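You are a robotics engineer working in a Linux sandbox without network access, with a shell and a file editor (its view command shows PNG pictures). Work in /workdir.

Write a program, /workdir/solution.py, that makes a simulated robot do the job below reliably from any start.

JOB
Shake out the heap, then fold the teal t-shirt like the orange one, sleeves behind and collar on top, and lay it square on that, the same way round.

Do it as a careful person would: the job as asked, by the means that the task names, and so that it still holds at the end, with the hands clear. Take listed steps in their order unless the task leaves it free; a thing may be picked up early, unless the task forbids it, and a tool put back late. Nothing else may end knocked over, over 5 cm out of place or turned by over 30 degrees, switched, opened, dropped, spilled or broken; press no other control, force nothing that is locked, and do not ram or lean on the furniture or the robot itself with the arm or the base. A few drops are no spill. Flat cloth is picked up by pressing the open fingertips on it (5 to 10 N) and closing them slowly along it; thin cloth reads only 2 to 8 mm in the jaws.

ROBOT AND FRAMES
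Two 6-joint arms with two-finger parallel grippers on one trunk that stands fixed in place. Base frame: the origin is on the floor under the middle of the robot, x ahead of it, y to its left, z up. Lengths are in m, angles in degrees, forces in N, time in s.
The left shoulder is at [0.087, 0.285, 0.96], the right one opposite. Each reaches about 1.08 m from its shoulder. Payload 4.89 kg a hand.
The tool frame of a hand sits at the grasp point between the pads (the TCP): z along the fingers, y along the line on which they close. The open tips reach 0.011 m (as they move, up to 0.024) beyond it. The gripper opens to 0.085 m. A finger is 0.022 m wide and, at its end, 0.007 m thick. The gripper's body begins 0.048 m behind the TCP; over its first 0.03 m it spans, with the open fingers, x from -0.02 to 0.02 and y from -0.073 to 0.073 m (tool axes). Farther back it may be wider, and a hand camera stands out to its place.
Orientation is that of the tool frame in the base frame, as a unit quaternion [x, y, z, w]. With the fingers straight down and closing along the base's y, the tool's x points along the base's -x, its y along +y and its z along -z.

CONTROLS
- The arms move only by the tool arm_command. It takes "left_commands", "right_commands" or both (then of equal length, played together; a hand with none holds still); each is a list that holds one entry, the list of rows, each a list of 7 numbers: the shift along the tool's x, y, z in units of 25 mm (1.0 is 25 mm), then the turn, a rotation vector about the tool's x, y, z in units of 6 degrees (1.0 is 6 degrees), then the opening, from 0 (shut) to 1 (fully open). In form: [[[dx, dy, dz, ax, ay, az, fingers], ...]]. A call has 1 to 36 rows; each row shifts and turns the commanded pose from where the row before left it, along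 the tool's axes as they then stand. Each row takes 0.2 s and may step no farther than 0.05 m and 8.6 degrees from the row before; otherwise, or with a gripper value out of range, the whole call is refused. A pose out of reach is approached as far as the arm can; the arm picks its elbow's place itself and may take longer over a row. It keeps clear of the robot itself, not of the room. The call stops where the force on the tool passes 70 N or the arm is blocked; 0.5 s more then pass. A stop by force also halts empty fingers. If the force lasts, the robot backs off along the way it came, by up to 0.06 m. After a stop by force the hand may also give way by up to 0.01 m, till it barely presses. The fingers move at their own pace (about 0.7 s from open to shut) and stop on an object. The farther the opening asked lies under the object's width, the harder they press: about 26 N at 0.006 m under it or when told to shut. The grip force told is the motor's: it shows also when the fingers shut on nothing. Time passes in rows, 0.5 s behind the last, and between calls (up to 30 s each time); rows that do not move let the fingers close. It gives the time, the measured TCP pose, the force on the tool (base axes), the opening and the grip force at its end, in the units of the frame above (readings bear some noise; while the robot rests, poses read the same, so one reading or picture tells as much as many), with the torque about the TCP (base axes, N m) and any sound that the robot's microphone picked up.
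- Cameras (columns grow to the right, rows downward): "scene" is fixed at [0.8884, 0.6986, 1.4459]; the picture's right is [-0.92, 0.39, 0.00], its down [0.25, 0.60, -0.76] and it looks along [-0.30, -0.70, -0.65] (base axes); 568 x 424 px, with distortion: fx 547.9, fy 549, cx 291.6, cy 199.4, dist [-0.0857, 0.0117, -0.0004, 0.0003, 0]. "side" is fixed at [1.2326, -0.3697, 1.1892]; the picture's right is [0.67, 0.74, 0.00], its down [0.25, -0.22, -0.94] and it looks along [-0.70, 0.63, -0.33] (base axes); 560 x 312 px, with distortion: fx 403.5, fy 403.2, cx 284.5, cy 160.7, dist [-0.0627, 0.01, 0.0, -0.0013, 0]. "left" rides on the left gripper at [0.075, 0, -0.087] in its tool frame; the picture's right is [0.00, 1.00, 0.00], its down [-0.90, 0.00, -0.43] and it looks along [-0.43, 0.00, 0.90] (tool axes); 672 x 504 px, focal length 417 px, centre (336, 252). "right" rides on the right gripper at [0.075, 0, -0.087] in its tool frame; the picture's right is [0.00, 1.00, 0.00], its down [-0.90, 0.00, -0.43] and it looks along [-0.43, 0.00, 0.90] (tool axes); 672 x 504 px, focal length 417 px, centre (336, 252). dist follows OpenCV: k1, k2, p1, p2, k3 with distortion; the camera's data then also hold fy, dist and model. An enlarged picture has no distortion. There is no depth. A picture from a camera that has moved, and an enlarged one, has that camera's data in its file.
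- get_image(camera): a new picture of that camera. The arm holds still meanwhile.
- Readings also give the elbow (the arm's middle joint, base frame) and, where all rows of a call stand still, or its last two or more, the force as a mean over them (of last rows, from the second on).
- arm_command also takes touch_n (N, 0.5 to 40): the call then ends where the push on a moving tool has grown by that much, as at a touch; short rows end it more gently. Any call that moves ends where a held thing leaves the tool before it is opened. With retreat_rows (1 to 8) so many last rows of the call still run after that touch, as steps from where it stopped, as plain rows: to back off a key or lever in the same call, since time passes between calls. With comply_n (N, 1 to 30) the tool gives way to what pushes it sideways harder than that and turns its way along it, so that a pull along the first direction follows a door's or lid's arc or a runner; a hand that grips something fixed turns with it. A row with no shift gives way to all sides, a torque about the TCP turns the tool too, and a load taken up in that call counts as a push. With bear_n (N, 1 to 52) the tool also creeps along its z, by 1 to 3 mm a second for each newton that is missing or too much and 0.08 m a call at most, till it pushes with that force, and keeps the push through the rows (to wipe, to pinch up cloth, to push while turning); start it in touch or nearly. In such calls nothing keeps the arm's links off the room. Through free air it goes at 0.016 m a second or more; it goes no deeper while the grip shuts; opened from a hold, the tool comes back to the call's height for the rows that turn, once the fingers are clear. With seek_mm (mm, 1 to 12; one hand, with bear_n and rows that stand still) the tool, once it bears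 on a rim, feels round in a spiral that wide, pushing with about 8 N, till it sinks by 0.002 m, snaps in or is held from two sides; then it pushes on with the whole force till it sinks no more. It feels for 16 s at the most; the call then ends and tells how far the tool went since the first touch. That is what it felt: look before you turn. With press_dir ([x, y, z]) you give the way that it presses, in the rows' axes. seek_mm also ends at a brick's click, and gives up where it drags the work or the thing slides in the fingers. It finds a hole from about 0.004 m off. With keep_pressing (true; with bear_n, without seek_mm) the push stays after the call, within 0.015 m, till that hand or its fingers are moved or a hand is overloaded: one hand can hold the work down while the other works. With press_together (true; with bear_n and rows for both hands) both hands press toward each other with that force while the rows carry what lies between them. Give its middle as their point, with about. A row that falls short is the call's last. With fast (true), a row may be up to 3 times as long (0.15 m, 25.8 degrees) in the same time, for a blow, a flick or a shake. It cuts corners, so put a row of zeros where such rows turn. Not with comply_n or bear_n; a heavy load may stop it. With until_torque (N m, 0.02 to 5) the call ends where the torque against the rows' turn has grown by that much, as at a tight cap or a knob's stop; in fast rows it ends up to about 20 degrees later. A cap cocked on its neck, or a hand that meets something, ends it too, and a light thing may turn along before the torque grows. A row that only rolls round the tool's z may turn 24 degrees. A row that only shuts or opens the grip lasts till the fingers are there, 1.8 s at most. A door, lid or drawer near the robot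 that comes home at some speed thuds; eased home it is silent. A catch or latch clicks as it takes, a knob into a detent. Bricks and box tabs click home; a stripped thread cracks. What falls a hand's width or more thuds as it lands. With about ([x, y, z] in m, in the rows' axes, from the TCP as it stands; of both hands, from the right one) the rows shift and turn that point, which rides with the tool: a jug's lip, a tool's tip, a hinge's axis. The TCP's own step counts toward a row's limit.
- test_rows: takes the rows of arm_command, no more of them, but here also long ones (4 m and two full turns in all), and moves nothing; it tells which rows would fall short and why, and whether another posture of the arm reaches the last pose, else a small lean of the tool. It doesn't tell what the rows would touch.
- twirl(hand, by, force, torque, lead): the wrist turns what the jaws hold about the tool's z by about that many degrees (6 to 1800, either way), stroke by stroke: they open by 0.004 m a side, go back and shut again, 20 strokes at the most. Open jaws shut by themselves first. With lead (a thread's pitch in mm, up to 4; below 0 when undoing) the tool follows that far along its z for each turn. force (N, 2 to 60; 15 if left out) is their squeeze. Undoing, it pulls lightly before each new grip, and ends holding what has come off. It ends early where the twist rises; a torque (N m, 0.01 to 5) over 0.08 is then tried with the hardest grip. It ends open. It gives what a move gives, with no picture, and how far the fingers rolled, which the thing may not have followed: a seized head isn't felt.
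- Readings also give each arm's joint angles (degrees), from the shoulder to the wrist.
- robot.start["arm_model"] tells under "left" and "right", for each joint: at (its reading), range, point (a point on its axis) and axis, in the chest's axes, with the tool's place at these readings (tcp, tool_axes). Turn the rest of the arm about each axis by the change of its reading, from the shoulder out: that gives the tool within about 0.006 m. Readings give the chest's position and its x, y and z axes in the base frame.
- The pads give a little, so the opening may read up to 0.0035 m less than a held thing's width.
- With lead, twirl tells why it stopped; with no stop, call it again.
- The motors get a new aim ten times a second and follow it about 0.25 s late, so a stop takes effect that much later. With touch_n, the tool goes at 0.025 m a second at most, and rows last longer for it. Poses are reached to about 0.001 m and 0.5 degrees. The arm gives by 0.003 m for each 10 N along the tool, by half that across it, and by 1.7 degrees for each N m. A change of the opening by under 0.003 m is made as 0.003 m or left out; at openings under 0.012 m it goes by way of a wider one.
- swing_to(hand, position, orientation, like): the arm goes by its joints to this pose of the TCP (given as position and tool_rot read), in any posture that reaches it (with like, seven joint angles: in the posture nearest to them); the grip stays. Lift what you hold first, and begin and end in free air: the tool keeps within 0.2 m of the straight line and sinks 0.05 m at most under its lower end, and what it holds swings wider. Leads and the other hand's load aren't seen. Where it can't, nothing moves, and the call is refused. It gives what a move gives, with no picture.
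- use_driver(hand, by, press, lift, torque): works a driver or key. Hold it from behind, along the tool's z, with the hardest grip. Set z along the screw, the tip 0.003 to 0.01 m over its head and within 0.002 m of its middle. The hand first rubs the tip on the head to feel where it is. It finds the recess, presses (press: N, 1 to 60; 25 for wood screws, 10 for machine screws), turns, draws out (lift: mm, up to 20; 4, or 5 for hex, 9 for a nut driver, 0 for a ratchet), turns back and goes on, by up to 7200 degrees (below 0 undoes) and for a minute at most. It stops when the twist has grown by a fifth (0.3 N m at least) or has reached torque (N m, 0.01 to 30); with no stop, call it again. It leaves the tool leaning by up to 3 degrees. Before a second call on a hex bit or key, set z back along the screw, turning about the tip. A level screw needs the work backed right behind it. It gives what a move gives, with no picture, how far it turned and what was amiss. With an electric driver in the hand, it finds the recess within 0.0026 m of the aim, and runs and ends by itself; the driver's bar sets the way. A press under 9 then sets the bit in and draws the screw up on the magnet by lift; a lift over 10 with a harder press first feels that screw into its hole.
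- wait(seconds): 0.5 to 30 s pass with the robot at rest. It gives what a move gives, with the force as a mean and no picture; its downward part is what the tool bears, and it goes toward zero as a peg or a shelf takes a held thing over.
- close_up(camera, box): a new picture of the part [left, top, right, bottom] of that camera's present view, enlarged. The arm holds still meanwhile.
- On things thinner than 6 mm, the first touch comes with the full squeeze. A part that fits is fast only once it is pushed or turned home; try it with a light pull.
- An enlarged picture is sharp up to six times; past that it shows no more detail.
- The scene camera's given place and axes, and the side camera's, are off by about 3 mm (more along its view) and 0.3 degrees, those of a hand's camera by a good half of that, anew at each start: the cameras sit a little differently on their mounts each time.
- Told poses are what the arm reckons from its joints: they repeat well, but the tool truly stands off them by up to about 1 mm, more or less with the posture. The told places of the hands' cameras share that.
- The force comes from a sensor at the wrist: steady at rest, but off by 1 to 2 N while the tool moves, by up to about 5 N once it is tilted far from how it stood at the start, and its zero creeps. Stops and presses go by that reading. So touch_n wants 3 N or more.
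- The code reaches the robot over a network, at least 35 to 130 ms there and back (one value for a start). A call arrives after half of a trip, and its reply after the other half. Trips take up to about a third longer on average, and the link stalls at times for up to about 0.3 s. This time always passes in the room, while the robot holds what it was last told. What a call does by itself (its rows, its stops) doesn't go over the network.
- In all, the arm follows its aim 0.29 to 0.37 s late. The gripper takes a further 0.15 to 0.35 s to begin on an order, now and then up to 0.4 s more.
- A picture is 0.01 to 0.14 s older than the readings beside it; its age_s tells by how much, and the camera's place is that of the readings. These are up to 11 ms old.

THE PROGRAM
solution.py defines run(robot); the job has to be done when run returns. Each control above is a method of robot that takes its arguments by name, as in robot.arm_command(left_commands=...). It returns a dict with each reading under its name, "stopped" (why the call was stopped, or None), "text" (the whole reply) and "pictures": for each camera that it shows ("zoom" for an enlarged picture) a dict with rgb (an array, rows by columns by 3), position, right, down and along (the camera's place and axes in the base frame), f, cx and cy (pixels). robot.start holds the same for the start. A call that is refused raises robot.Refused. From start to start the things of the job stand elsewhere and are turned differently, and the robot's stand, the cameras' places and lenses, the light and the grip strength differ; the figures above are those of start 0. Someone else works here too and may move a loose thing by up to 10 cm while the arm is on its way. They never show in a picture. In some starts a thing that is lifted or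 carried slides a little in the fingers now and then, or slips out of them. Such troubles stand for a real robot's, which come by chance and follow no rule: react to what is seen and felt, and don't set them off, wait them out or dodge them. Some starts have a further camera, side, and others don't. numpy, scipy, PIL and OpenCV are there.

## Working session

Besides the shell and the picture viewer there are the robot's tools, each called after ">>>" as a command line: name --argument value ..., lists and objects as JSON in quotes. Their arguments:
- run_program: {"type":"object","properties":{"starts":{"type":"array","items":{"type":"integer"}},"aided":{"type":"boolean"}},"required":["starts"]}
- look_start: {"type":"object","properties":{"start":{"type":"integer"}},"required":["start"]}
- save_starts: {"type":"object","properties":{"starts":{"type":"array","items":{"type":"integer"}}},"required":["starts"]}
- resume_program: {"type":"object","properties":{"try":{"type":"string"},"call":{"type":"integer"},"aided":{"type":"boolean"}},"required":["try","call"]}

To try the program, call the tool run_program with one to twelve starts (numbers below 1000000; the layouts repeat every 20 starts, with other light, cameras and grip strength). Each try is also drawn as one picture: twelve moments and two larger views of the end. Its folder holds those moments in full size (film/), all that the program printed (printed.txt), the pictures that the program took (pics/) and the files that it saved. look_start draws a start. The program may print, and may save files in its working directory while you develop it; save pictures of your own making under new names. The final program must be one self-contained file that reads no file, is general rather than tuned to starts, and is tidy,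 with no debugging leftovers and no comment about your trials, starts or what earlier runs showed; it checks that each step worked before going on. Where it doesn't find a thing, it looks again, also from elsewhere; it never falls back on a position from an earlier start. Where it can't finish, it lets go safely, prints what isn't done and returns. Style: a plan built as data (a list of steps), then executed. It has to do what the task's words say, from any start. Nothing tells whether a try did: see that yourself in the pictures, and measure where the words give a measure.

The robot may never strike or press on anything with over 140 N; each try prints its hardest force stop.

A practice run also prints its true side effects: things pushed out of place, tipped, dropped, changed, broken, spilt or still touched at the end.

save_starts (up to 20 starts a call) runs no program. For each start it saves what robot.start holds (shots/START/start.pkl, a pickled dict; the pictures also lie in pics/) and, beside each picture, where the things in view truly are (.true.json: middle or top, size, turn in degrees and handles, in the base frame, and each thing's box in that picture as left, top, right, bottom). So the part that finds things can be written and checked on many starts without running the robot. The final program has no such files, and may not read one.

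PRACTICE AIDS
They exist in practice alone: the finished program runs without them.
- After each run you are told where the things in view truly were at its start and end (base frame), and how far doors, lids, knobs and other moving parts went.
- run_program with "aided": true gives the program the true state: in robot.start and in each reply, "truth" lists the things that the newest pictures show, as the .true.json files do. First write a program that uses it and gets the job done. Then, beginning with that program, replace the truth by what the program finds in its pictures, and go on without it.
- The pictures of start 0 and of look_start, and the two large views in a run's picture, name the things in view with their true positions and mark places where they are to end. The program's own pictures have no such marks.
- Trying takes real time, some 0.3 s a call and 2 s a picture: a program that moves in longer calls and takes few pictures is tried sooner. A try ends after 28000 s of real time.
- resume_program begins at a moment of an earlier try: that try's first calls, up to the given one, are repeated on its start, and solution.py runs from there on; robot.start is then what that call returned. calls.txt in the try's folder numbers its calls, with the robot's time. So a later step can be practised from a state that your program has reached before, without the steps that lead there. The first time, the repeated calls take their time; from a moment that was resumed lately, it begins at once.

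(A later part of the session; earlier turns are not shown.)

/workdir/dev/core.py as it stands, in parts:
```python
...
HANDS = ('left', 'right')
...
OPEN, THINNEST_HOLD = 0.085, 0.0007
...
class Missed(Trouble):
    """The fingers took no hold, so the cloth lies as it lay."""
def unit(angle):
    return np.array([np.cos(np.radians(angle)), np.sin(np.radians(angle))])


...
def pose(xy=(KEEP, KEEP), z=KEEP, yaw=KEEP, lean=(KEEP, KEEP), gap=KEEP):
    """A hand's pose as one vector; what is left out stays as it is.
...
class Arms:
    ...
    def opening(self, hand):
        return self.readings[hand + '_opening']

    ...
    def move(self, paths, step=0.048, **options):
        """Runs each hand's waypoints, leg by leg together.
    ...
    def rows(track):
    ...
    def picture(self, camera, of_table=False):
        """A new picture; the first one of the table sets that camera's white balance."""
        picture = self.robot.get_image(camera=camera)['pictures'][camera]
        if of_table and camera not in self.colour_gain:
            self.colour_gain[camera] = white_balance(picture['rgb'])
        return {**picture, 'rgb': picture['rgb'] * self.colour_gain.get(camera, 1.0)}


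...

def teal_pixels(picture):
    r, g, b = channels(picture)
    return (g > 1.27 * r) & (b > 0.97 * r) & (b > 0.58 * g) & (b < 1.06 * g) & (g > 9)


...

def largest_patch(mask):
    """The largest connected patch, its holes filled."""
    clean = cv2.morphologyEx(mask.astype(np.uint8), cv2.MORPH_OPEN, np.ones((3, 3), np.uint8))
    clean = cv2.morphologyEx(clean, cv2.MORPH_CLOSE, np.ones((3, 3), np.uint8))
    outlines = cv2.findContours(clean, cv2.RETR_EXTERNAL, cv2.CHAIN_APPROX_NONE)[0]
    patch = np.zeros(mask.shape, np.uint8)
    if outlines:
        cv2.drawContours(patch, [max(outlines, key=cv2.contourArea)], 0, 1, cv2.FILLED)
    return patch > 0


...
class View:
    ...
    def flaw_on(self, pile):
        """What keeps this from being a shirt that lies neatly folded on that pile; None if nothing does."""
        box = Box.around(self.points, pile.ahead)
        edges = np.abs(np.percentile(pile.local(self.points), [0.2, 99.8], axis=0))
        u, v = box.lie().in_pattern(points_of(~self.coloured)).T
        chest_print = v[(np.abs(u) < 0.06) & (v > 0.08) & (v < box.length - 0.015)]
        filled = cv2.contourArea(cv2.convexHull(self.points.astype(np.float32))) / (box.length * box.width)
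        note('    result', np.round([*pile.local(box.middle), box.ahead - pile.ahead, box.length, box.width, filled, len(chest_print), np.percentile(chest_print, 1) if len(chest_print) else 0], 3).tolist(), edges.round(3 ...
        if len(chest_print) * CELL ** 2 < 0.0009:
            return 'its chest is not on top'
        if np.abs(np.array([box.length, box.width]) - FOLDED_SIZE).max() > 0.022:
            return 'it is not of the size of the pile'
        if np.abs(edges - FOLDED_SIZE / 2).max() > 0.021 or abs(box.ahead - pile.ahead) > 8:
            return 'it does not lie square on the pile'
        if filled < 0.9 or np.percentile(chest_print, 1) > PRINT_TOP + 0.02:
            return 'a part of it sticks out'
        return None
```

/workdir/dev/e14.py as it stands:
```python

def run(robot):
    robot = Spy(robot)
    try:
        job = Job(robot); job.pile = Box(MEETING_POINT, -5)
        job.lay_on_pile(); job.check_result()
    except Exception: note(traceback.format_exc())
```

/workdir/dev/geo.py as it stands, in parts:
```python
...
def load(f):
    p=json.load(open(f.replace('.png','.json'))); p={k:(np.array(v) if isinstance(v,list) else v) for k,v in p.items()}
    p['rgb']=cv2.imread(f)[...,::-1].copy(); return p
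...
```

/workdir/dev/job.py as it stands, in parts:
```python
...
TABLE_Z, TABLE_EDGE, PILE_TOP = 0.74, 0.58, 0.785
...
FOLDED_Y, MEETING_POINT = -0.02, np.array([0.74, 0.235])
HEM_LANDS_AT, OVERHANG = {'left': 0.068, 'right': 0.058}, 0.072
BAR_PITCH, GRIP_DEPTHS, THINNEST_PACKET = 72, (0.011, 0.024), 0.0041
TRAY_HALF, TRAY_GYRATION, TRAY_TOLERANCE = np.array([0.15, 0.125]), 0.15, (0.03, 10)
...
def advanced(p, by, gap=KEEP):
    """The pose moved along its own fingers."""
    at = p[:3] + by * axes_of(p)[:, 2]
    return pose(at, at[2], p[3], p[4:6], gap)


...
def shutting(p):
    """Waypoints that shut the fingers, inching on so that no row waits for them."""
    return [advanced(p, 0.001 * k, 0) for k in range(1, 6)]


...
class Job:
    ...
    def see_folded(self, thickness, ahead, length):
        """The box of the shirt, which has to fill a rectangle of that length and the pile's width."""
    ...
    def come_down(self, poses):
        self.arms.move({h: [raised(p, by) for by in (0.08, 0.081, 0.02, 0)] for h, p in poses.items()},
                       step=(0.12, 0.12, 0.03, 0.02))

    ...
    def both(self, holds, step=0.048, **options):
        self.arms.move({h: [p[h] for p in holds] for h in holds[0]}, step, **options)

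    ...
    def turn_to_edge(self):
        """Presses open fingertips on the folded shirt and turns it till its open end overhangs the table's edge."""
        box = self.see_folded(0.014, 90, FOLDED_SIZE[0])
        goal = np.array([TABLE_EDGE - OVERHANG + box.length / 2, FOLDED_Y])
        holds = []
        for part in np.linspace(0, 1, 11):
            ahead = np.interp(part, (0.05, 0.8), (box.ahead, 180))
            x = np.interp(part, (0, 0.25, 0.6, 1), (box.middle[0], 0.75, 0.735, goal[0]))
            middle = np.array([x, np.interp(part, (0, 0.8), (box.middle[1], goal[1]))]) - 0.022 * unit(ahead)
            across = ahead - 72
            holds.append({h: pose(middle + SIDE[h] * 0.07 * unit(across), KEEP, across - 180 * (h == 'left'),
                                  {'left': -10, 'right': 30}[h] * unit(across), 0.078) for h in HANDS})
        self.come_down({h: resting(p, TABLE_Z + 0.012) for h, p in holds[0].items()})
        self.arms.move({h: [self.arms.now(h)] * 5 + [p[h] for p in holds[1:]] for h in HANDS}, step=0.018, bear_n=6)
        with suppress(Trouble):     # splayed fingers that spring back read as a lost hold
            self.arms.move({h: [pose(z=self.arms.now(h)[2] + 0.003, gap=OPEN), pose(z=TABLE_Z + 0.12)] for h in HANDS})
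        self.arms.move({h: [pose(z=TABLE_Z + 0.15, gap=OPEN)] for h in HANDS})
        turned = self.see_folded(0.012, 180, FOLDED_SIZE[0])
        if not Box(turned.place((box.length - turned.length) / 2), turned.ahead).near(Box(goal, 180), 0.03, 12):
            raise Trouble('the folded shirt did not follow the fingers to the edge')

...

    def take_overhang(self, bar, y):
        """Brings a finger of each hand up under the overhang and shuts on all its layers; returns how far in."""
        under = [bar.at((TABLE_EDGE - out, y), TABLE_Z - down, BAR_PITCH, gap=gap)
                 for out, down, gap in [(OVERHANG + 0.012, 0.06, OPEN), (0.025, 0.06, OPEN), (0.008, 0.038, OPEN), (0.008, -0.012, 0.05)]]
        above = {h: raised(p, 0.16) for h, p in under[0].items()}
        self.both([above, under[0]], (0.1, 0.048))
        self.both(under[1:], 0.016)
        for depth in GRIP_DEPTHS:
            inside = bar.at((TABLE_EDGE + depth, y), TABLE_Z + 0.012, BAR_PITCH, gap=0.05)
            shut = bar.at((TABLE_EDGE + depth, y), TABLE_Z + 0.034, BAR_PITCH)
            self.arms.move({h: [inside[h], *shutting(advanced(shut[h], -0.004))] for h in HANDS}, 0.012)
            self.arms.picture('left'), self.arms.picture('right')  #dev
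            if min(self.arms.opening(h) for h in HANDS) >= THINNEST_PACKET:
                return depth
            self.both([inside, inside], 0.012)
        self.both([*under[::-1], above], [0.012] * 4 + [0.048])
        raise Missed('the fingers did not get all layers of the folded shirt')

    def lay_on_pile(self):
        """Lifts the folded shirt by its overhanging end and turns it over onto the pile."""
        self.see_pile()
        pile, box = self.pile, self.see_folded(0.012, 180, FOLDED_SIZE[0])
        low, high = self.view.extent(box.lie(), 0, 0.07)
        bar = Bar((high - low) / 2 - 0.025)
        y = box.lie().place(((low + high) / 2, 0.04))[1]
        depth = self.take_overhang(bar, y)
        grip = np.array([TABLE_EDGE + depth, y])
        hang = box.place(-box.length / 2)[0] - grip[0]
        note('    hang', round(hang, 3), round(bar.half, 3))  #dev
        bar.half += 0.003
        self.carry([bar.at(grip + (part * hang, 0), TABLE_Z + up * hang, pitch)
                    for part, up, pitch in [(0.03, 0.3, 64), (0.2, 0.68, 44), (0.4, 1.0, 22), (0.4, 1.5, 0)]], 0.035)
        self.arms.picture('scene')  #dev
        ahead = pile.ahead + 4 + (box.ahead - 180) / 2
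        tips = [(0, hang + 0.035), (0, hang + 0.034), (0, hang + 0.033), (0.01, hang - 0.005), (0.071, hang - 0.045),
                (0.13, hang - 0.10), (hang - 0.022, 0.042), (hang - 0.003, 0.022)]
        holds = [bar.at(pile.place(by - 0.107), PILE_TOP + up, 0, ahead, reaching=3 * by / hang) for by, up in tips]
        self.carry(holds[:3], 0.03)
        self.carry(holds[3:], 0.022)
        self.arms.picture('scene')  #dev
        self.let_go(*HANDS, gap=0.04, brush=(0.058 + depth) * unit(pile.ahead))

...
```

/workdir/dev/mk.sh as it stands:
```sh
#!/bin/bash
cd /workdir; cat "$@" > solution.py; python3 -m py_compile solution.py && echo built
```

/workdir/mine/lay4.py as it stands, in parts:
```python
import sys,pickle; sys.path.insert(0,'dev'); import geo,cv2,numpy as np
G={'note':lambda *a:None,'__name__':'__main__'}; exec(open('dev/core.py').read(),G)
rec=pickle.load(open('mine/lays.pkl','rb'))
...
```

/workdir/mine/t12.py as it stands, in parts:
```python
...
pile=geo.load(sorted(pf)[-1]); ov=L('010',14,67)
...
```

View /workdir/mine/m.png

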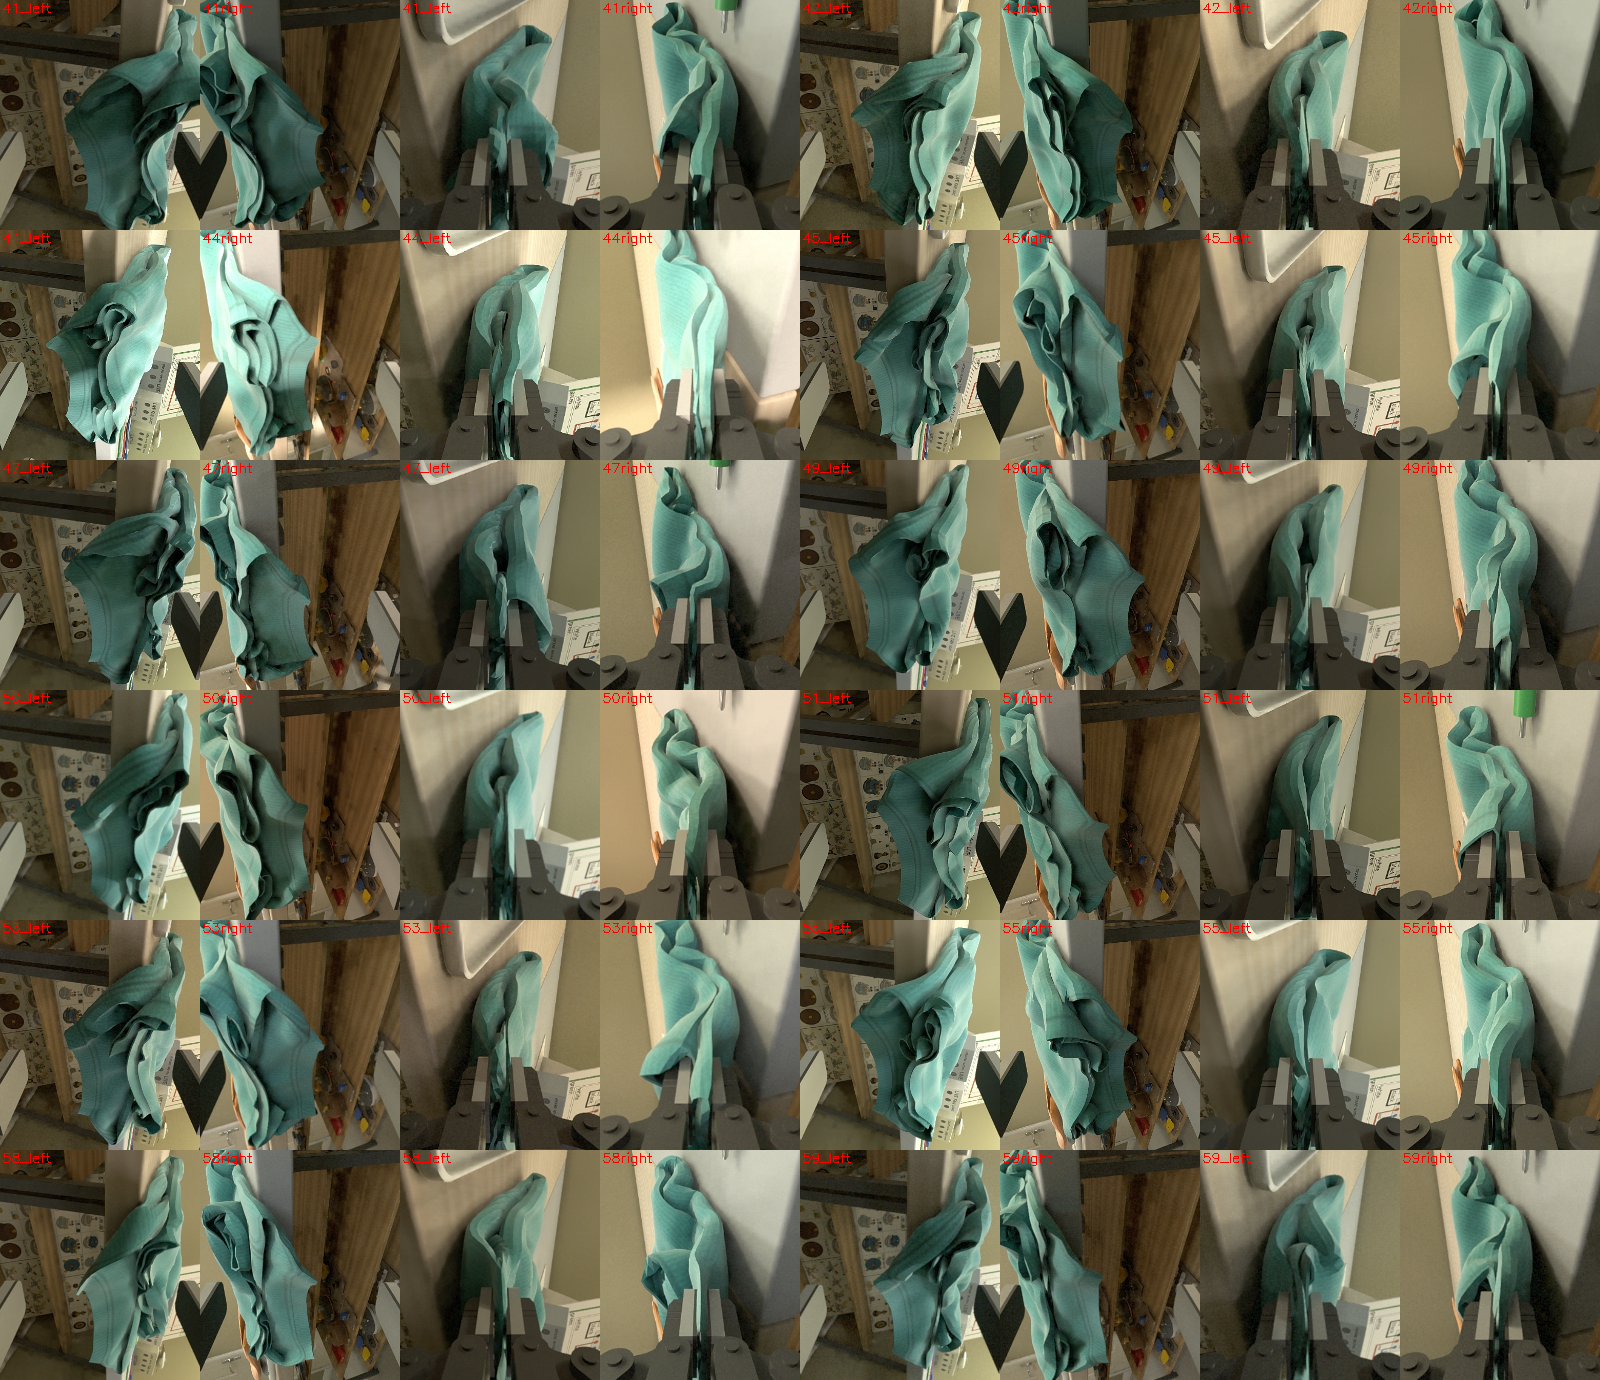

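```bash
cd /workdir; cat > /tmp/hull.py <<'E'
import sys,glob,re; sys.path.insert(0,'dev'); import geo,cv2,numpy as np
G={'note':lambda *a:None}; exec(open('dev/core.py').read(),G)
xs=np.arange(.49,.63,.001); zs=np.arange(.80,.66,-.001); rows=[]
for s in (41,42,44,45,47,49,50,51,53,55,58,59):
    d=f'runs/024_start{s}/'
    fs=sorted(glob.glob(d+'c*take_overhang_*.png'))[-4:-2]+[sorted(glob.glob(d+'c*see_folded.look_left.png'))[-1]]
    ps=[geo.load(f) for f in fs]; gain=G['white_balance'](ps[2]['rgb'])
    l=[x for x in open(d+'log.txt') if 'take_overhang.both' in x][-1]
    ys=[int(y)/1000 for y in re.findall(r'[LR] \d+,(-?\d+),',l)]
    cells=[]
    for y in ys:
        im=np.zeros((len(zs),len(xs),3),'u1')
        for half,c in ((.025,90),(.011,255)):
            P=np.stack(np.meshgrid(xs,zs,np.arange(y-half,y+half,.002)),-1)[...,[0,2,1]]
            ok=np.ones(P.shape[:3],bool)
            for k,p in enumerate(ps):
                q={**p,'rgb':p['rgb']*gain}; m=G['largest_patch'](G['teal_pixels'](q))
                ok&=G['sample'](q,m,P)
            im[ok.any(2)]=(c,c,0)
        im=cv2.resize(im,None,fx=2,fy=2,interpolation=0)
        T=lambda x,z:(int((x-.49)*2000),int((.06-z)*2000))
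        cv2.rectangle(im,T(.58,0),T(.63,-.03),(80,120,160),1)
        cv2.polylines(im,[np.array([T(.496,-.06),T(.555,-.06),T(.572,-.038),T(.572,.012)])],0,(0,0,255))
        cv2.polylines(im,[np.array([T(.522,.021),T(.581,.021),T(.598,.043)])],0,(0,0,255))
        cv2.polylines(im,[np.array([T(.592-.085*np.cos(a),.02-.085*np.sin(a)) for a in np.radians(np.arange(30,73,6))])],0,(0,255,0))
        cv2.putText(im,str(s),(2,12),0,.45,(0,0,255),1); cells.append(im[:,10:276])
    rows.append(np.hstack(cells))
cv2.imwrite('mine/m.png',np.vstack([np.hstack(rows[i:i+3]) for i in range(0,12,3)]))
E
python3 /tmp/hull.py
```

```text
(no output)
```

View /workdir/mine/m.png

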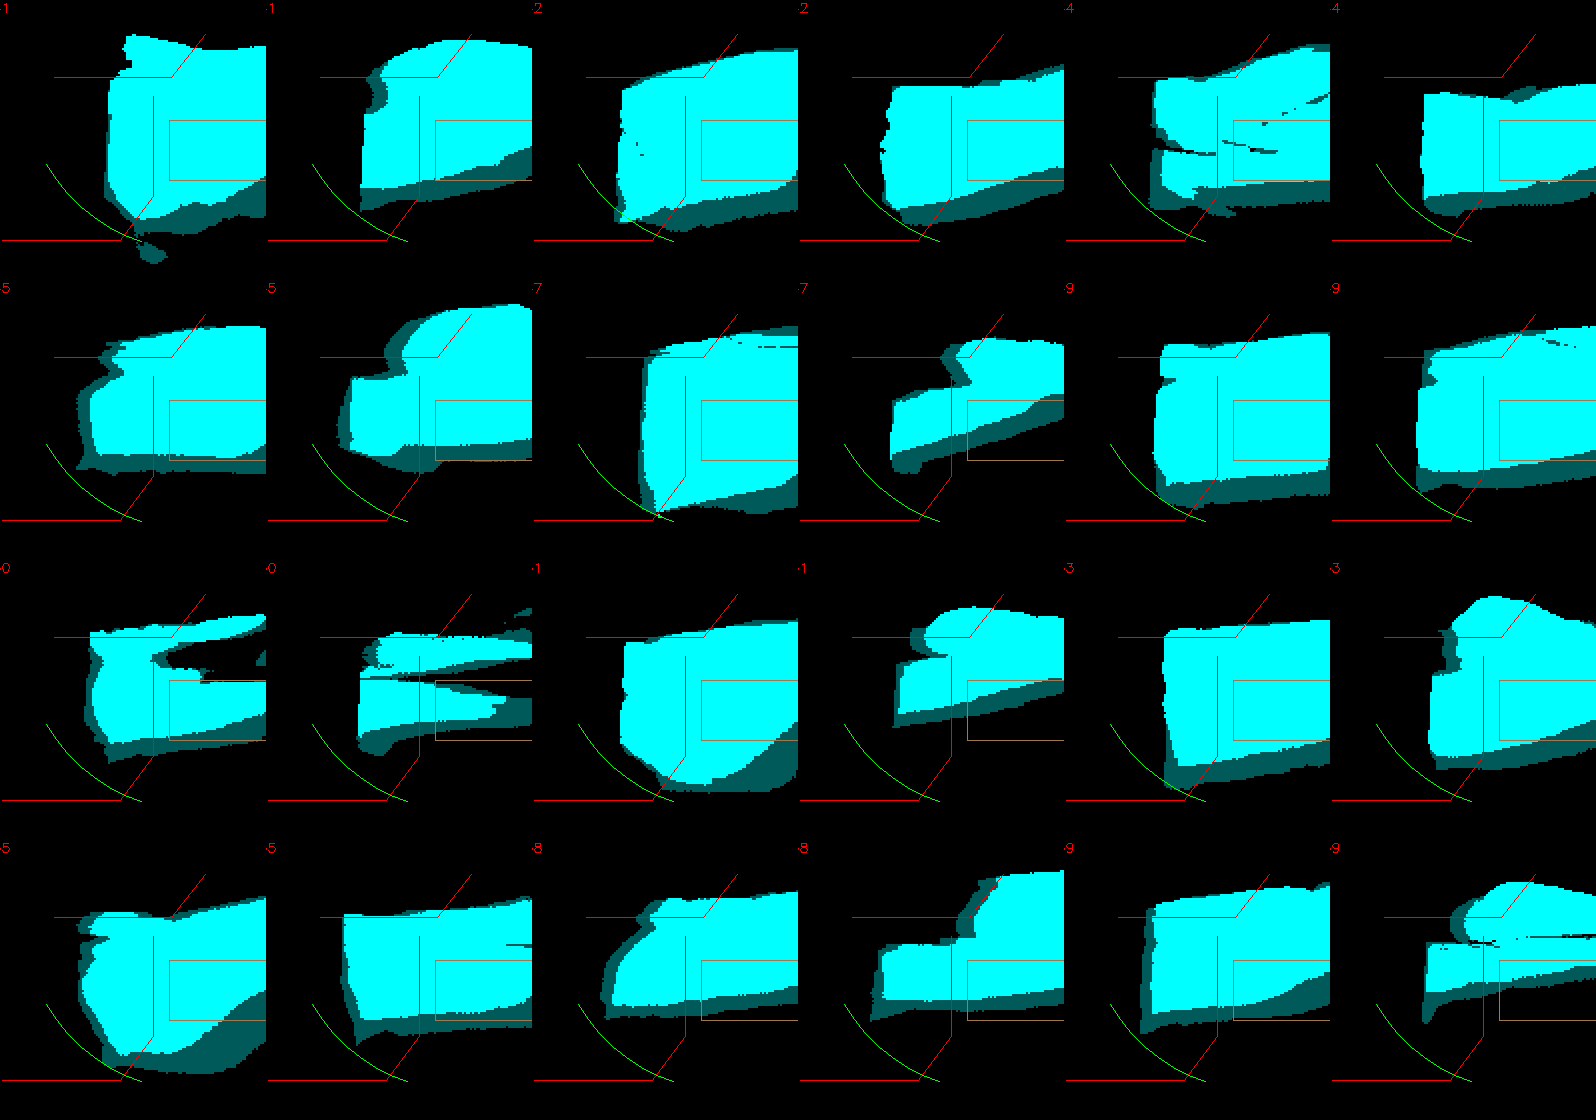

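```bash
cd /workdir; python3 - <<'E'
p='dev/job.py'; s=open(p).read()
a=s.index("    def take_overhang"); b=s.index("    def lay_on_pile")
s=s[:a]+'''    def take_overhang(self, bar, y):
        """Sets a finger of each hand on the hem, swings the other under the overhang and shuts; returns how far in."""
        def at(inward, up, pitch=BAR_PITCH, gap=OPEN):
            return bar.at((TABLE_EDGE + inward, y), TABLE_Z + up, pitch, gap=gap)
        way_in = [at(*(ON_HEM - OPEN * unit(pitch)), pitch) for pitch in np.linspace(30, BAR_PITCH, 4)]
        way_in += [at(-0.008, -0.038), at(-0.008, 0.012, gap=0.05)]
        self.come_down(way_in[0])
        self.both(way_in[1:], 0.016)
        for depth in GRIP_DEPTHS:
            inside, shut = at(depth, 0.012, gap=0.05), at(depth, 0.034, gap=0)
            self.arms.move({h: [inside[h], *shutting(advanced(shut[h], -0.004))] for h in HANDS}, 0.012)
            self.arms.picture('left'), self.arms.picture('right')  #dev
            if min(self.arms.opening(h) for h in HANDS) >= THINNEST_PACKET:
                return depth
            self.both([inside, inside], 0.012)
        self.both([*way_in[::-1], {h: pose(z=TABLE_Z + 0.15) for h in HANDS}], [0.012] * len(way_in) + [0.048])
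        raise Missed('the fingers did not get all layers of the folded shirt')

'''+s[b:]
s=s.replace("BAR_PITCH, GRIP_DEPTHS, THINNEST_PACKET = 72, (0.011, 0.024), 0.0041","BAR_PITCH, ON_HEM = 72, np.array([0.015, 0.022])\nGRIP_DEPTHS, THINNEST_PACKET = (0.011, 0.024), 0.0041")
open(p,'w').write(s)
E
dev/mk.sh dev/core.py dev/job.py dev/hooks.py dev/e14.py
```

```text
built
```

>>> resume_program --try "024_start47" --call 104

```text
start 47: the program ran to its end; ended at 299 s after 19 calls; force stops 0; side effects: te tray was pushed out of place; picture: runs/026_start47/film.png
truly, at the start (base frame, m): teal t-shirt middle [0.799, 0.24, 0.775], its own corners (two of the hem, then the upper outer ends) [[0.718, 0.245, 0.742], [0.794, 0.263, 0.741], [0.816, 0.142, 0.741], [0.738, 0.313, 0.744]], the middle of its top edge [0.89, 0.187, 0.741], 17% lying open; green lead plug middle [0.633, -0.169, 0.746], turned -1.0 degrees; white lead plug middle [0.669, -0.219, 0.746], turned -1.0 degrees; red lead plug middle [0.705, -0.239, 0.746], turned -1.0 degrees; blue lead plug middle [0.777, -0.269, 0.746], turned -1.0 degrees; black lead plug middle [0.741, -0.329, 0.746], turned -1.0 degrees
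truly, at the end (base frame, m): teal t-shirt middle [0.729, 0.253, 0.801], its own corners (two of the hem, then the upper outer ends) [[0.842, 0.274, 0.795], [0.78, 0.177, 0.79], [0.778, 0.285, 0.814], [0.767, 0.214, 0.791]], the middle of its top edge [0.84, 0.218, 0.787], 26% lying open; green lead plug middle [0.633, -0.169, 0.746], turned -1.0 degrees; white lead plug middle [0.669, -0.219, 0.746], turned -1.0 degrees; red lead plug middle [0.705, -0.239, 0.746], turned -1.0 degrees; black lead plug middle [0.741, -0.329, 0.746], turned -1.0 degrees; blue lead plug middle [0.777, -0.269, 0.746], turned -1.0 degrees
```

```bash
cd /workdir; cat runs/026_start47/log.txt | cut -c1-220; cat > /tmp/g.py <<'E'
import cv2,glob,sys,numpy as np
d=sys.argv[1]+'/'
fs=sorted(glob.glob(d+'c*take_overhang*.png'))+sorted(glob.glob(d+'c*scene.png'))+sorted(glob.glob(d+'c*check_result*.png'))
ims=[cv2.resize(cv2.imread(f),(533,400)) for f in fs]
while len(ims)%3: ims.append(ims[0]*0)
cv2.imwrite('mine/m.png',np.vstack([np.hstack(ims[i:i+3]) for i in range(0,len(ims),3)]))
E
python3 /tmp/g.py runs/026_start47
```

```text
1 see_pile.look PIC left 
    pile [0.732, 0.234, -6.585, 0.044] 398
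2 see_folded.look PIC left 
    box [0.652, -0.02, 174.5, 0.214, 0.208, 0.945]
3 272.8/10 take_overhang.come_down | L 553,65,750 o85.3 F-1,0,0 | R 554,-97,750 o85.3 F-1,-1,1 
4 276.4/37 take_overhang.both | L 561,68,781 o50.0 F-2,2,-1 | R 562,-99,781 o50.4 F-4,-3,0 
5 279.4/63 lay_on_pile.take_overhang | L 569,69,782 o8.0 F-3,1,-1 | R 570,-100,782 o3.6 F-3,-3,1 
6 lay_on_pile.take_overhang PIC left 
7 lay_on_pile.take_overhang PIC right 
8 281.4/84 take_overhang.both | L 580,68,782 o49.6 F-3,2,-1 | R 581,-99,781 o50.4 F-4,-3,1 
9 284.4/112 lay_on_pile.take_overhang | L 583,69,781 o8.4 F-2,2,-1 | R 582,-100,781 o4.8 F-4,-3,1 
10 lay_on_pile.take_overhang PIC left 
11 lay_on_pile.take_overhang PIC right 
    hang 0.154 0.08
12 287.6/161 carry.both | L 666,72,994 o8.0 F0,0,-1 | R 666,-104,995 o4.0 F0,0,-1 
13 run.lay_on_pile PIC scene 
14 290.8/204 carry.both | L 633,334,996 o8.0 F0,0,0 | R 617,160,996 o4.0 F0,0,0 
15 294.1/259 carry.both | L 783,316,832 o8.4 F-1,0,2 | R 767,139,831 o4.0 F0,0,0 
16 run.lay_on_pile PIC scene 
17 296.4/289 lay_on_pile.let_go | L 865,307,882 o40.4 F0,0,0 | R 848,130,881 o40.0 F0,-2,0 
18 298.7/301 check_result.look | L 654,161,1315 o85.3 F1,0,0 | R 550,-199,1000 o85.3 F0,-1,0 
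19 check_result.look PIC left 
    result [0.009, 0.007, -8.0, 0.233, 0.213, 0.935, 932.0, 0.107] [[0.102, 0.105], [0.131, 0.121]]
```

View /workdir/mine/m.png

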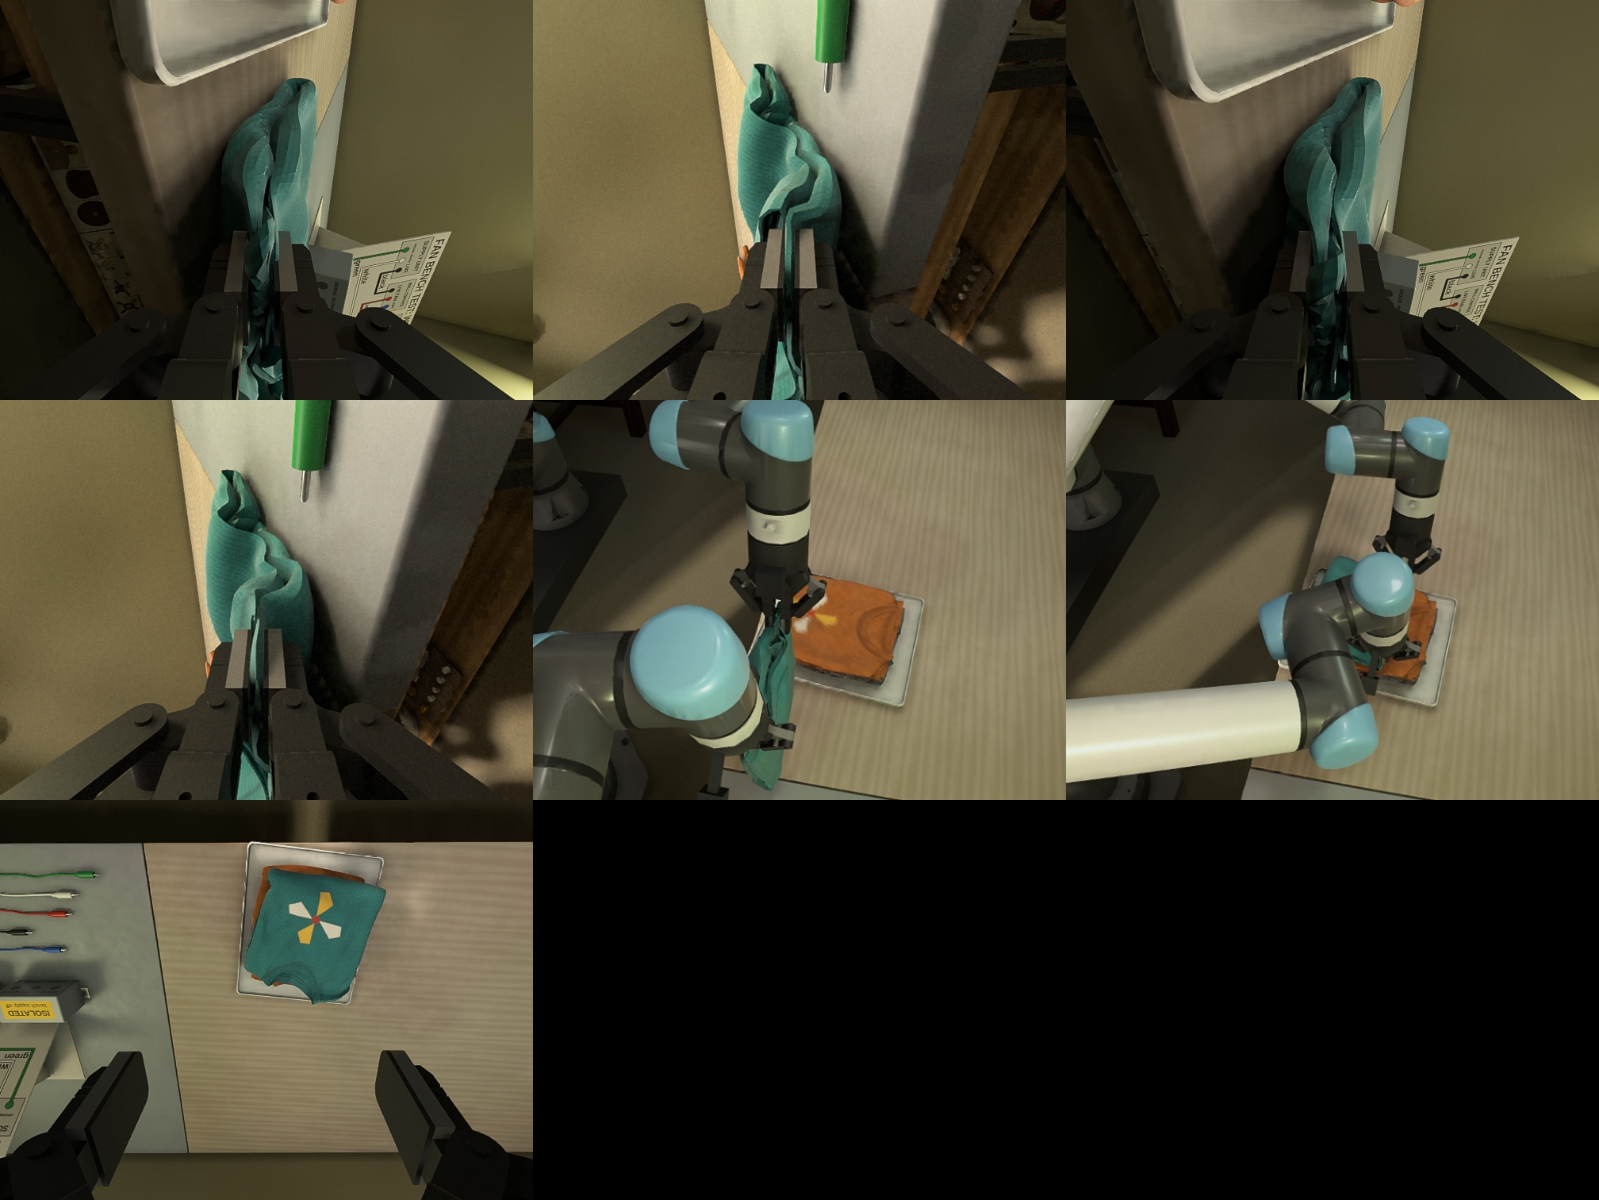

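```bash
cd /workdir; python3 - <<'E'
import cv2,glob,numpy as np
ims=[]
for f in ['024_start47/c110*png','026_start47/c007*png','026_start47/c011*png']:
    im=cv2.imread(glob.glob('runs/'+f)[0]); im=im[60:420,220:460] if '026' in f else im[40:490,120:420]
    im=cv2.resize(im,(533,800),interpolation=cv2.INTER_CUBIC); ims.append((255*(im/255)**.75).astype('u1'))
cv2.imwrite('mine/m.png',np.hstack(ims))
E
```

```text
(no output)
```

View /workdir/mine/m.png

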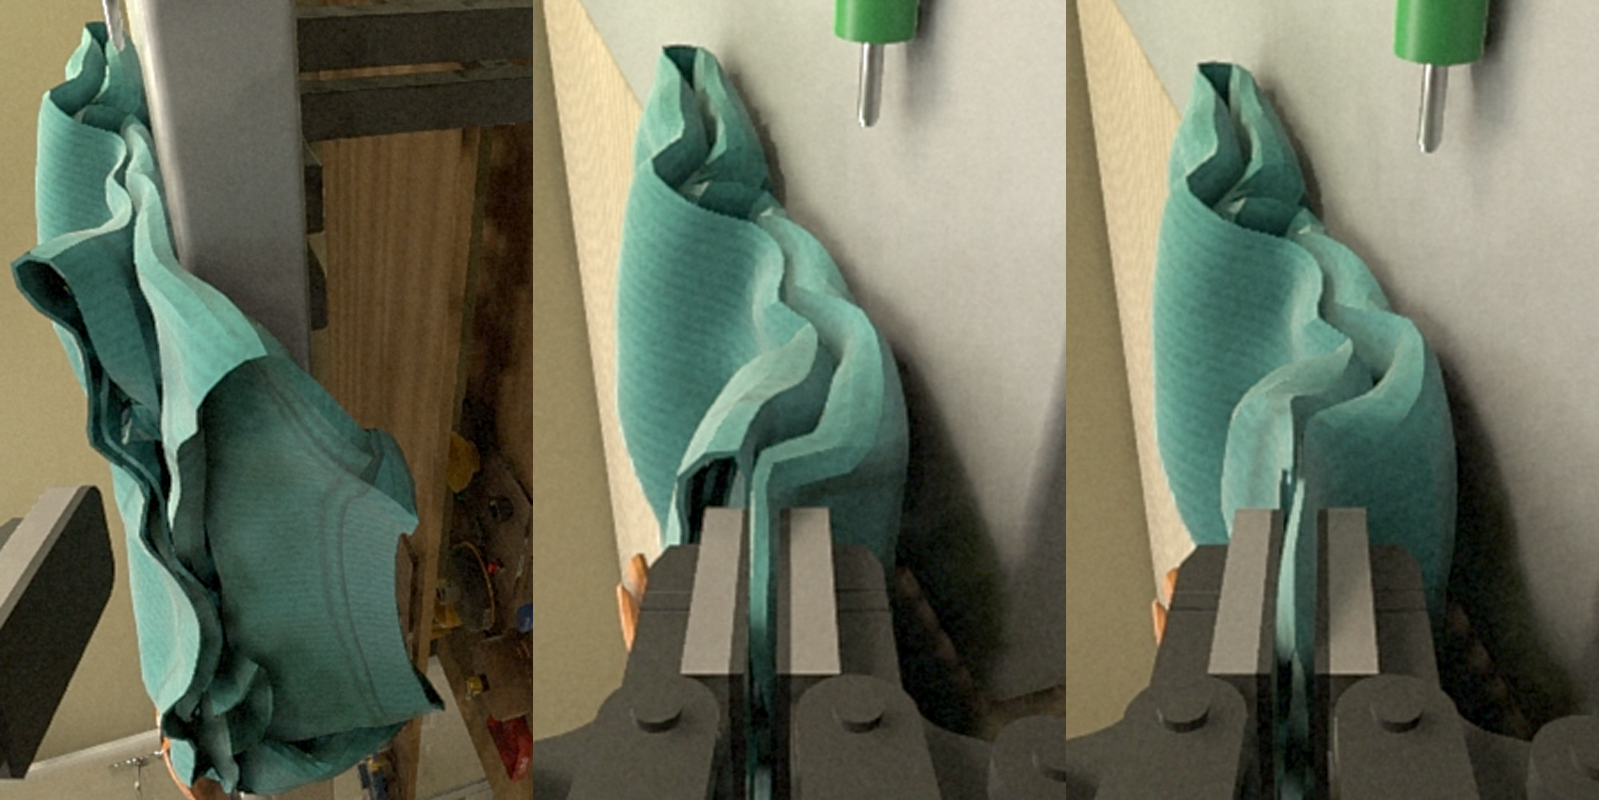

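```bash
cd /workdir; for d in runs/023_start* runs/024_start*; do echo -n "${d:5} "; grep -E "^    box" $d/log.txt | tail -3 | sed -n '1p;3p' | tr -d '\n' | sed 's/    box//g'; grep "lay_on_pile.take_overhang |" $d/log.txt | tail -1 | grep -oE " o[0-9.]+" | tr -d '\n'; grep "^    result" $d/log.txt | tail -1 | cut -c11-55; echo; done | grep -v '^$'
```

```text
023_start20  [0.71, 0.237, 95.5, 0.246, 0.204, 0.948] [0.65, -0.015, 177.5, 0.22, 0.21, 0.921] o6.4 o6.4 [-0.005, 0.001, 0.0, 0.226, 0.208, 0.955, 97
023_start21  [0.728, 0.242, 87.5, 0.236, 0.233, 0.926] [0.649, -0.021, 178.5, 0.209, 0.232, 0.912] o5.2 o4.8 [0.004, -0.001, -2.5, 0.22, 0.232, 0.933, 80
023_start23  [0.719, 0.24, 92.5, 0.247, 0.22, 0.936] [0.648, -0.013, 179.0, 0.213, 0.218, 0.928] o7.7 o6.7 [0.01, -0.002, 1.5, 0.234, 0.219, 0.975, 104
023_start25  [0.723, 0.135, 91.5, 0.478, 0.221, 0.95]
023_start26  [0.705, 0.243, 91.5, 0.238, 0.205, 0.948] [0.653, -0.013, 176.0, 0.222, 0.203, 0.926] o6.4 o4.4 [0.004, 0.002, -0.5, 0.232, 0.208, 0.946, 95
023_start28 
023_start29 
023_start30  [0.712, 0.129, 93.0, 0.475, 0.207, 0.957]
023_start32  [0.716, 0.232, 93.5, 0.241, 0.218, 0.943] [0.653, -0.015, 180.0, 0.22, 0.216, 0.915] o6.7 o6.1 [-0.002, 0.002, -4.0, 0.23, 0.219, 0.956, 10
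023_start33 
023_start34  [0.707, 0.24, 92.0, 0.242, 0.206, 0.94] [0.652, -0.013, 178.0, 0.218, 0.209, 0.913] o5.2 o5.2 [-0.011, 0.004, -5.5, 0.221, 0.208, 0.962, 9
023_start36  [0.727, 0.248, 92.0, 0.244, 0.22, 0.941] [0.656, -0.023, 180.0, 0.218, 0.221, 0.941] o7.3 o5.9 [-0.003, 0.004, -5.0, 0.232, 0.223, 0.978, 9
024_start41  [0.723, 0.239, 90.0, 0.252, 0.228, 0.946] [0.652, -0.019, 177.0, 0.21, 0.229, 0.95] o7.6 o6.8 [-0.001, -0.005, 2.0, 0.233, 0.229, 0.978, 9
024_start42  [0.709, 0.242, 93.0, 0.24, 0.214, 0.949] [0.642, -0.015, 175.5, 0.213, 0.209, 0.933] o7.5 o6.5 [0.002, -0.001, 7.5, 0.234, 0.212, 0.956, 93
024_start44  [0.711, 0.251, 94.0, 0.242, 0.207, 0.946] [0.644, -0.014, 175.5, 0.214, 0.201, 0.92] o7.0 o6.7 [-0.007, -0.0, 2.0, 0.232, 0.202, 0.982, 981
024_start45  [0.71, 0.252, 92.5, 0.247, 0.206, 0.953] [0.644, -0.011, 176.0, 0.222, 0.201, 0.924] o6.4 o4.4 [-0.011, 0.003, -3.0, 0.236, 0.204, 0.952, 9
024_start47  [0.715, 0.243, 91.5, 0.255, 0.21, 0.956] [0.651, -0.02, 174.5, 0.214, 0.209, 0.944] o6.8 o3.6 [-0.005, 0.004, -1.0, 0.239, 0.212, 0.961, 9
024_start49  [0.715, 0.244, 93.0, 0.248, 0.21, 0.938] [0.648, -0.014, 177.5, 0.215, 0.206, 0.944] o7.9 o6.7 [0.0, 0.002, 0.0, 0.238, 0.212, 0.954, 895.0
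024_start50  [0.709, 0.242, 88.5, 0.252, 0.216, 0.916] [0.651, -0.013, 180.5, 0.218, 0.21, 0.924] o7.7 o6.4 [0.002, 0.004, -2.0, 0.239, 0.211, 0.948, 10
024_start51  [0.72, 0.248, 96.5, 0.248, 0.219, 0.947] [0.649, -0.023, 179.0, 0.21, 0.226, 0.932] o7.5 o4.7 [-0.009, 0.001, -4.0, 0.234, 0.215, 0.977, 9
024_start53  [0.718, 0.227, 93.0, 0.247, 0.218, 0.947] [0.651, -0.017, 177.5, 0.212, 0.221, 0.916] o8.4 o6.1 [0.001, -0.001, -1.5, 0.24, 0.214, 0.957, 93
024_start55  [0.709, 0.253, 90.5, 0.24, 0.203, 0.942] [0.64, -0.014, 177.5, 0.212, 0.204, 0.937] o7.7 o6.1 [-0.008, -0.004, 1.0, 0.236, 0.2, 0.986, 960
024_start58  [0.712, 0.243, 94.5, 0.256, 0.208, 0.935] [0.648, -0.011, 178.0, 0.231, 0.209, 0.906] o4.9 o3.8 [-0.011, 0.001, 2.5, 0.232, 0.214, 0.964, 10
024_start59  [0.713, 0.236, 93.0, 0.249, 0.209, 0.94] [0.648, -0.017, 179.5, 0.218, 0.211, 0.918] o7.6 o4.4 [-0.006, 0.003, -2.0, 0.229, 0.215, 0.961, 1
```

```bash
cd /workdir; python3 - <<'E'
def edit(p,pairs):
    s=open(p).read()
    for a,b in pairs:
        assert s.count(a)==1,(s.count(a),a)
        s=s.replace(a,b)
    open(p,'w').write(s)
edit('dev/job.py',[
("{'left': 0.068, 'right': 0.058}, 0.072","{'left': 0.068, 'right': 0.060}, 0.076"),
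("(0.011, 0.024), 0.0041","(0.009, 0.022), 0.0041"),
("np.array([0.015, 0.022])","np.array([0.014, 0.021])"),
("(box.ahead, 180))\n","(box.ahead, 183))\n"),
("pile.ahead + 4 + (box.ahead - 180) / 2","pile.ahead + 5 + np.clip(box.ahead - 180, -5, 2)"),
("by - 0.107","by - 0.109"),
("(0.058 + depth)","(OVERHANG + depth - 0.014)"),
])
edit('dev/core.py',[("abs(box.ahead - pile.ahead) > 8","abs(box.ahead - pile.ahead) > 7")])
E
cat dev/core.py dev/job.py | grep -v '#dev$' | awk 'length>120 {print NR": "$0}'; cat mine/t12.py | head -80
```

```text
337:         cells = max(cv2.findContours(cloth.astype(np.uint8), cv2.RETR_EXTERNAL, cv2.CHAIN_APPROX_NONE)[0], key=len)[:, 0]
555:         """The poses that put the lower fingertips there, tipped forward by pitch and the right ones inward by reaching."""
560:             p = pose(middle + SIDE[hand] * self.half * unit(ahead + 90), z, ahead - SIDE[hand] * 90 + inward * pitch / 90, lean, gap)
628:         if abs(box.length - length) > 0.04 or abs(box.width - FOLDED_SIZE[1]) > 0.03 or view.area < 0.8 * box.length * box.width:
651:         self.come_down({h: resting(leaned_to_reach(h, np.where(np.isnan(p), usual, p)), surface + 0.002) for h, p in spots.items()})
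673:             paths[hand] = [pose(p[:2] + k * out[:2], p[2] + k * out[2], gap=gap) for k in (0.04, 0.08, 0.12, 0.16, 0.6, 1)]
746:                 self.arms.move({hand: [advanced(self.arms.now(hand), -0.12, OPEN), first_watch(hand)]}, step=(0.04, 0.1))
782:         self.carry([{h: pose((x, middle + SIDE[h] * half), TABLE_Z + height, ways[h], lean * unit(ways[h])) for h in HANDS}
793:         self.carry([{h: pose(z=TABLE_Z + 0.10) for h in HANDS}, line.at(0.82, height, 10, (0, shoulder_u - hem_u))], (0.048, 0.07))
840:             return {'left': pose((0.85, y), TABLE_Z + height - 0.3 * (SHOULDER_HOLD - near) * height, 0, (lean, -0.4 * lean)),
841:                     'right': pose((0.85 - SHOULDER_HOLD - near, y), TABLE_Z + height, 0, (35 + 1.15 * lean, 0.4 * lean))}
845:         self.carry([held(end - 0.43, 0.49, 42), held(end - 0.36, 0.40, 38), held(end - 0.04, 0.07, 0), held(end, 0.04, 0)])
895:         self.pinch({'left': pose(outline.at(sleeve.cuff, 0.022) + 0.02 * unit(along - 90), yaw=wrap(along + 90) - 90, gap=0.034),
897:         held = {'left': CUFF - 0.02 * unit(31) + 0.022 * unit(121), 'right': (HEM[0] - 0.014, lie.in_pattern(corner)[1])}
898:         ends = {h: resting(pose(lie.place((2 * SECOND_FOLD[h] - u, v)), 0, self.arms.now(h)[3], (50, 0), 0.03), TABLE_Z + 0.018)
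909:             spots[hand] = pose(lie.place((u, hem - 0.02)), yaw=yaw, lean={'left': (0, 0), 'right': (35, 0)}[hand], gap=0.034)
911:             ends[hand] = resting(pose(target, 0, yaw, {'left': (0, -30), 'right': (35, 0)}[hand], 0.03), TABLE_Z + 0.018)
945:         lever = (TRAY_GYRATION ** 2 * np.radians(turn) / max(np.linalg.norm(shift), 0.01) + half * np.sin(slant)) / np.cos(slant)
953:         path = [behind(0, -0.004), *map(behind, (0.25, 0.5, 0.75, 0.95, 1)), behind(1, 0.02), raised(behind(1, 0.03), 0.14)]
import sys,os,glob; sys.path.insert(0,'/workdir/dev'); os.makedirs('/tmp/t',exist_ok=True); os.chdir('/tmp/t')
import stub,geo,numpy as np,cv2,traceback
G={}; exec(open('/workdir/solution.py').read(),G); G['_log']=sys.stdout
k=int(sys.argv[1])
L=lambda r,s,c: geo.load(glob.glob(f'/workdir/runs/{r}_start{s}/c{c:03d}*left.png')[0])
import itertools
tips=itertools.cycle([[.76,.05,1.2]]*2+[[.72,.18,1.0]]*2+[[.76,.05,.97]]*2)
G['lowest_tip']=lambda p,h: np.array(next(tips)) if h[1]<.1 and 0 else np.array([h[0],h[1],1.0 if h[1]>.1 else 1.2])
def synth(things,src):
    p=dict(src); im=np.zeros_like(p['rgb'])+np.array([171,150,114],'u1')
    for (x,y,a,l,w,z,col) in things:
        c,s=np.cos(np.radians(a)),np.sin(np.radians(a))
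        def fill(P,col):
            P=np.array(P)@np.array([[c,s],[-s,c]])+[x,y]; cv2.fillPoly(im,[np.round(geo.project(p,np.c_[P,np.full(len(P),z)])[0]).astype(np.int32)],col)
        fill([[-l/2,-w/2],[l/2,-w/2],[l/2,w/2],[-l/2,w/2]],col); m=l/2-.15; fill([[m-.03,-.03],[m+.03,-.03],[m+.03,.03],[m-.03,.03]],(250,250,240))
    p['rgb']=im; return p
TEAL,OR=(40,120,105),(200,110,40)
pf=glob.glob(f'/workdir/runs/01[1-9]_start{k}/c002*look_left.png') or glob.glob(f'/workdir/runs/011_start2/c002*left.png')
pile=geo.load(sorted(pf)[-1]); ov=L('010',14,67)
opening=[L('011',2,4),L('011',2,25),L('011',2,35),L('011',2,45)]
if '-h' in sys.argv: opening=[L('018',19,c) for c in (4,25,34,42,51)]
seq=itertools.cycle([*opening,L('011',9,53),L('011',9,60),L('011',9,66)])
state={'bad':int('-b' in sys.argv)+2*int('-B' in sys.argv)}
def pics(c,s):
    st=[f.name for f in traceback.extract_stack()]
    J=state['job']; src=ov if s.r['left_position'][1]<.3 else pile
    if 'look' not in st: return pile
    if 'see_pile' in st and not J.home: return pile
    if 'fold_first_side' in st: return state['last']
    if 'check_result' in st and state['bad']: state['bad']-=1; return synth([(*J.pile.middle,J.pile.ahead,.20,.22,.799,TEAL)],src)
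    if 'check_result' in st or J.cover: return synth([(*J.pile.middle,J.pile.ahead,.238,.22,.799,TEAL)],src)
    if 'see_pile' in st: return synth([(*J.pile.middle,J.pile.ahead,.232,.205,.78,OR)],src)
    if 'lay_on_pile' in st or ('turn_to_edge' in st and state.get('t')): state['t']=0; return synth([(.642,-.02,180,.23,.21,.752,TEAL)],ov)
    if 'turn_to_edge' in st: state['t']=1
    state['last']=next(seq); return state['last']
_i=G['Job'].__init__
def init(s,r): _i(s,r); state['job']=s
G['Job'].__init__=init
S=stub.Stub(pics,k); _a=S.arm_command
def a(**kw):
    o=_a(**kw)
    if '-q' in sys.argv: print('     q',S.q['left'].round(),S.q['right'].round())
    return o
S.arm_command=a
G['_run'](G['Spy'](S))
```

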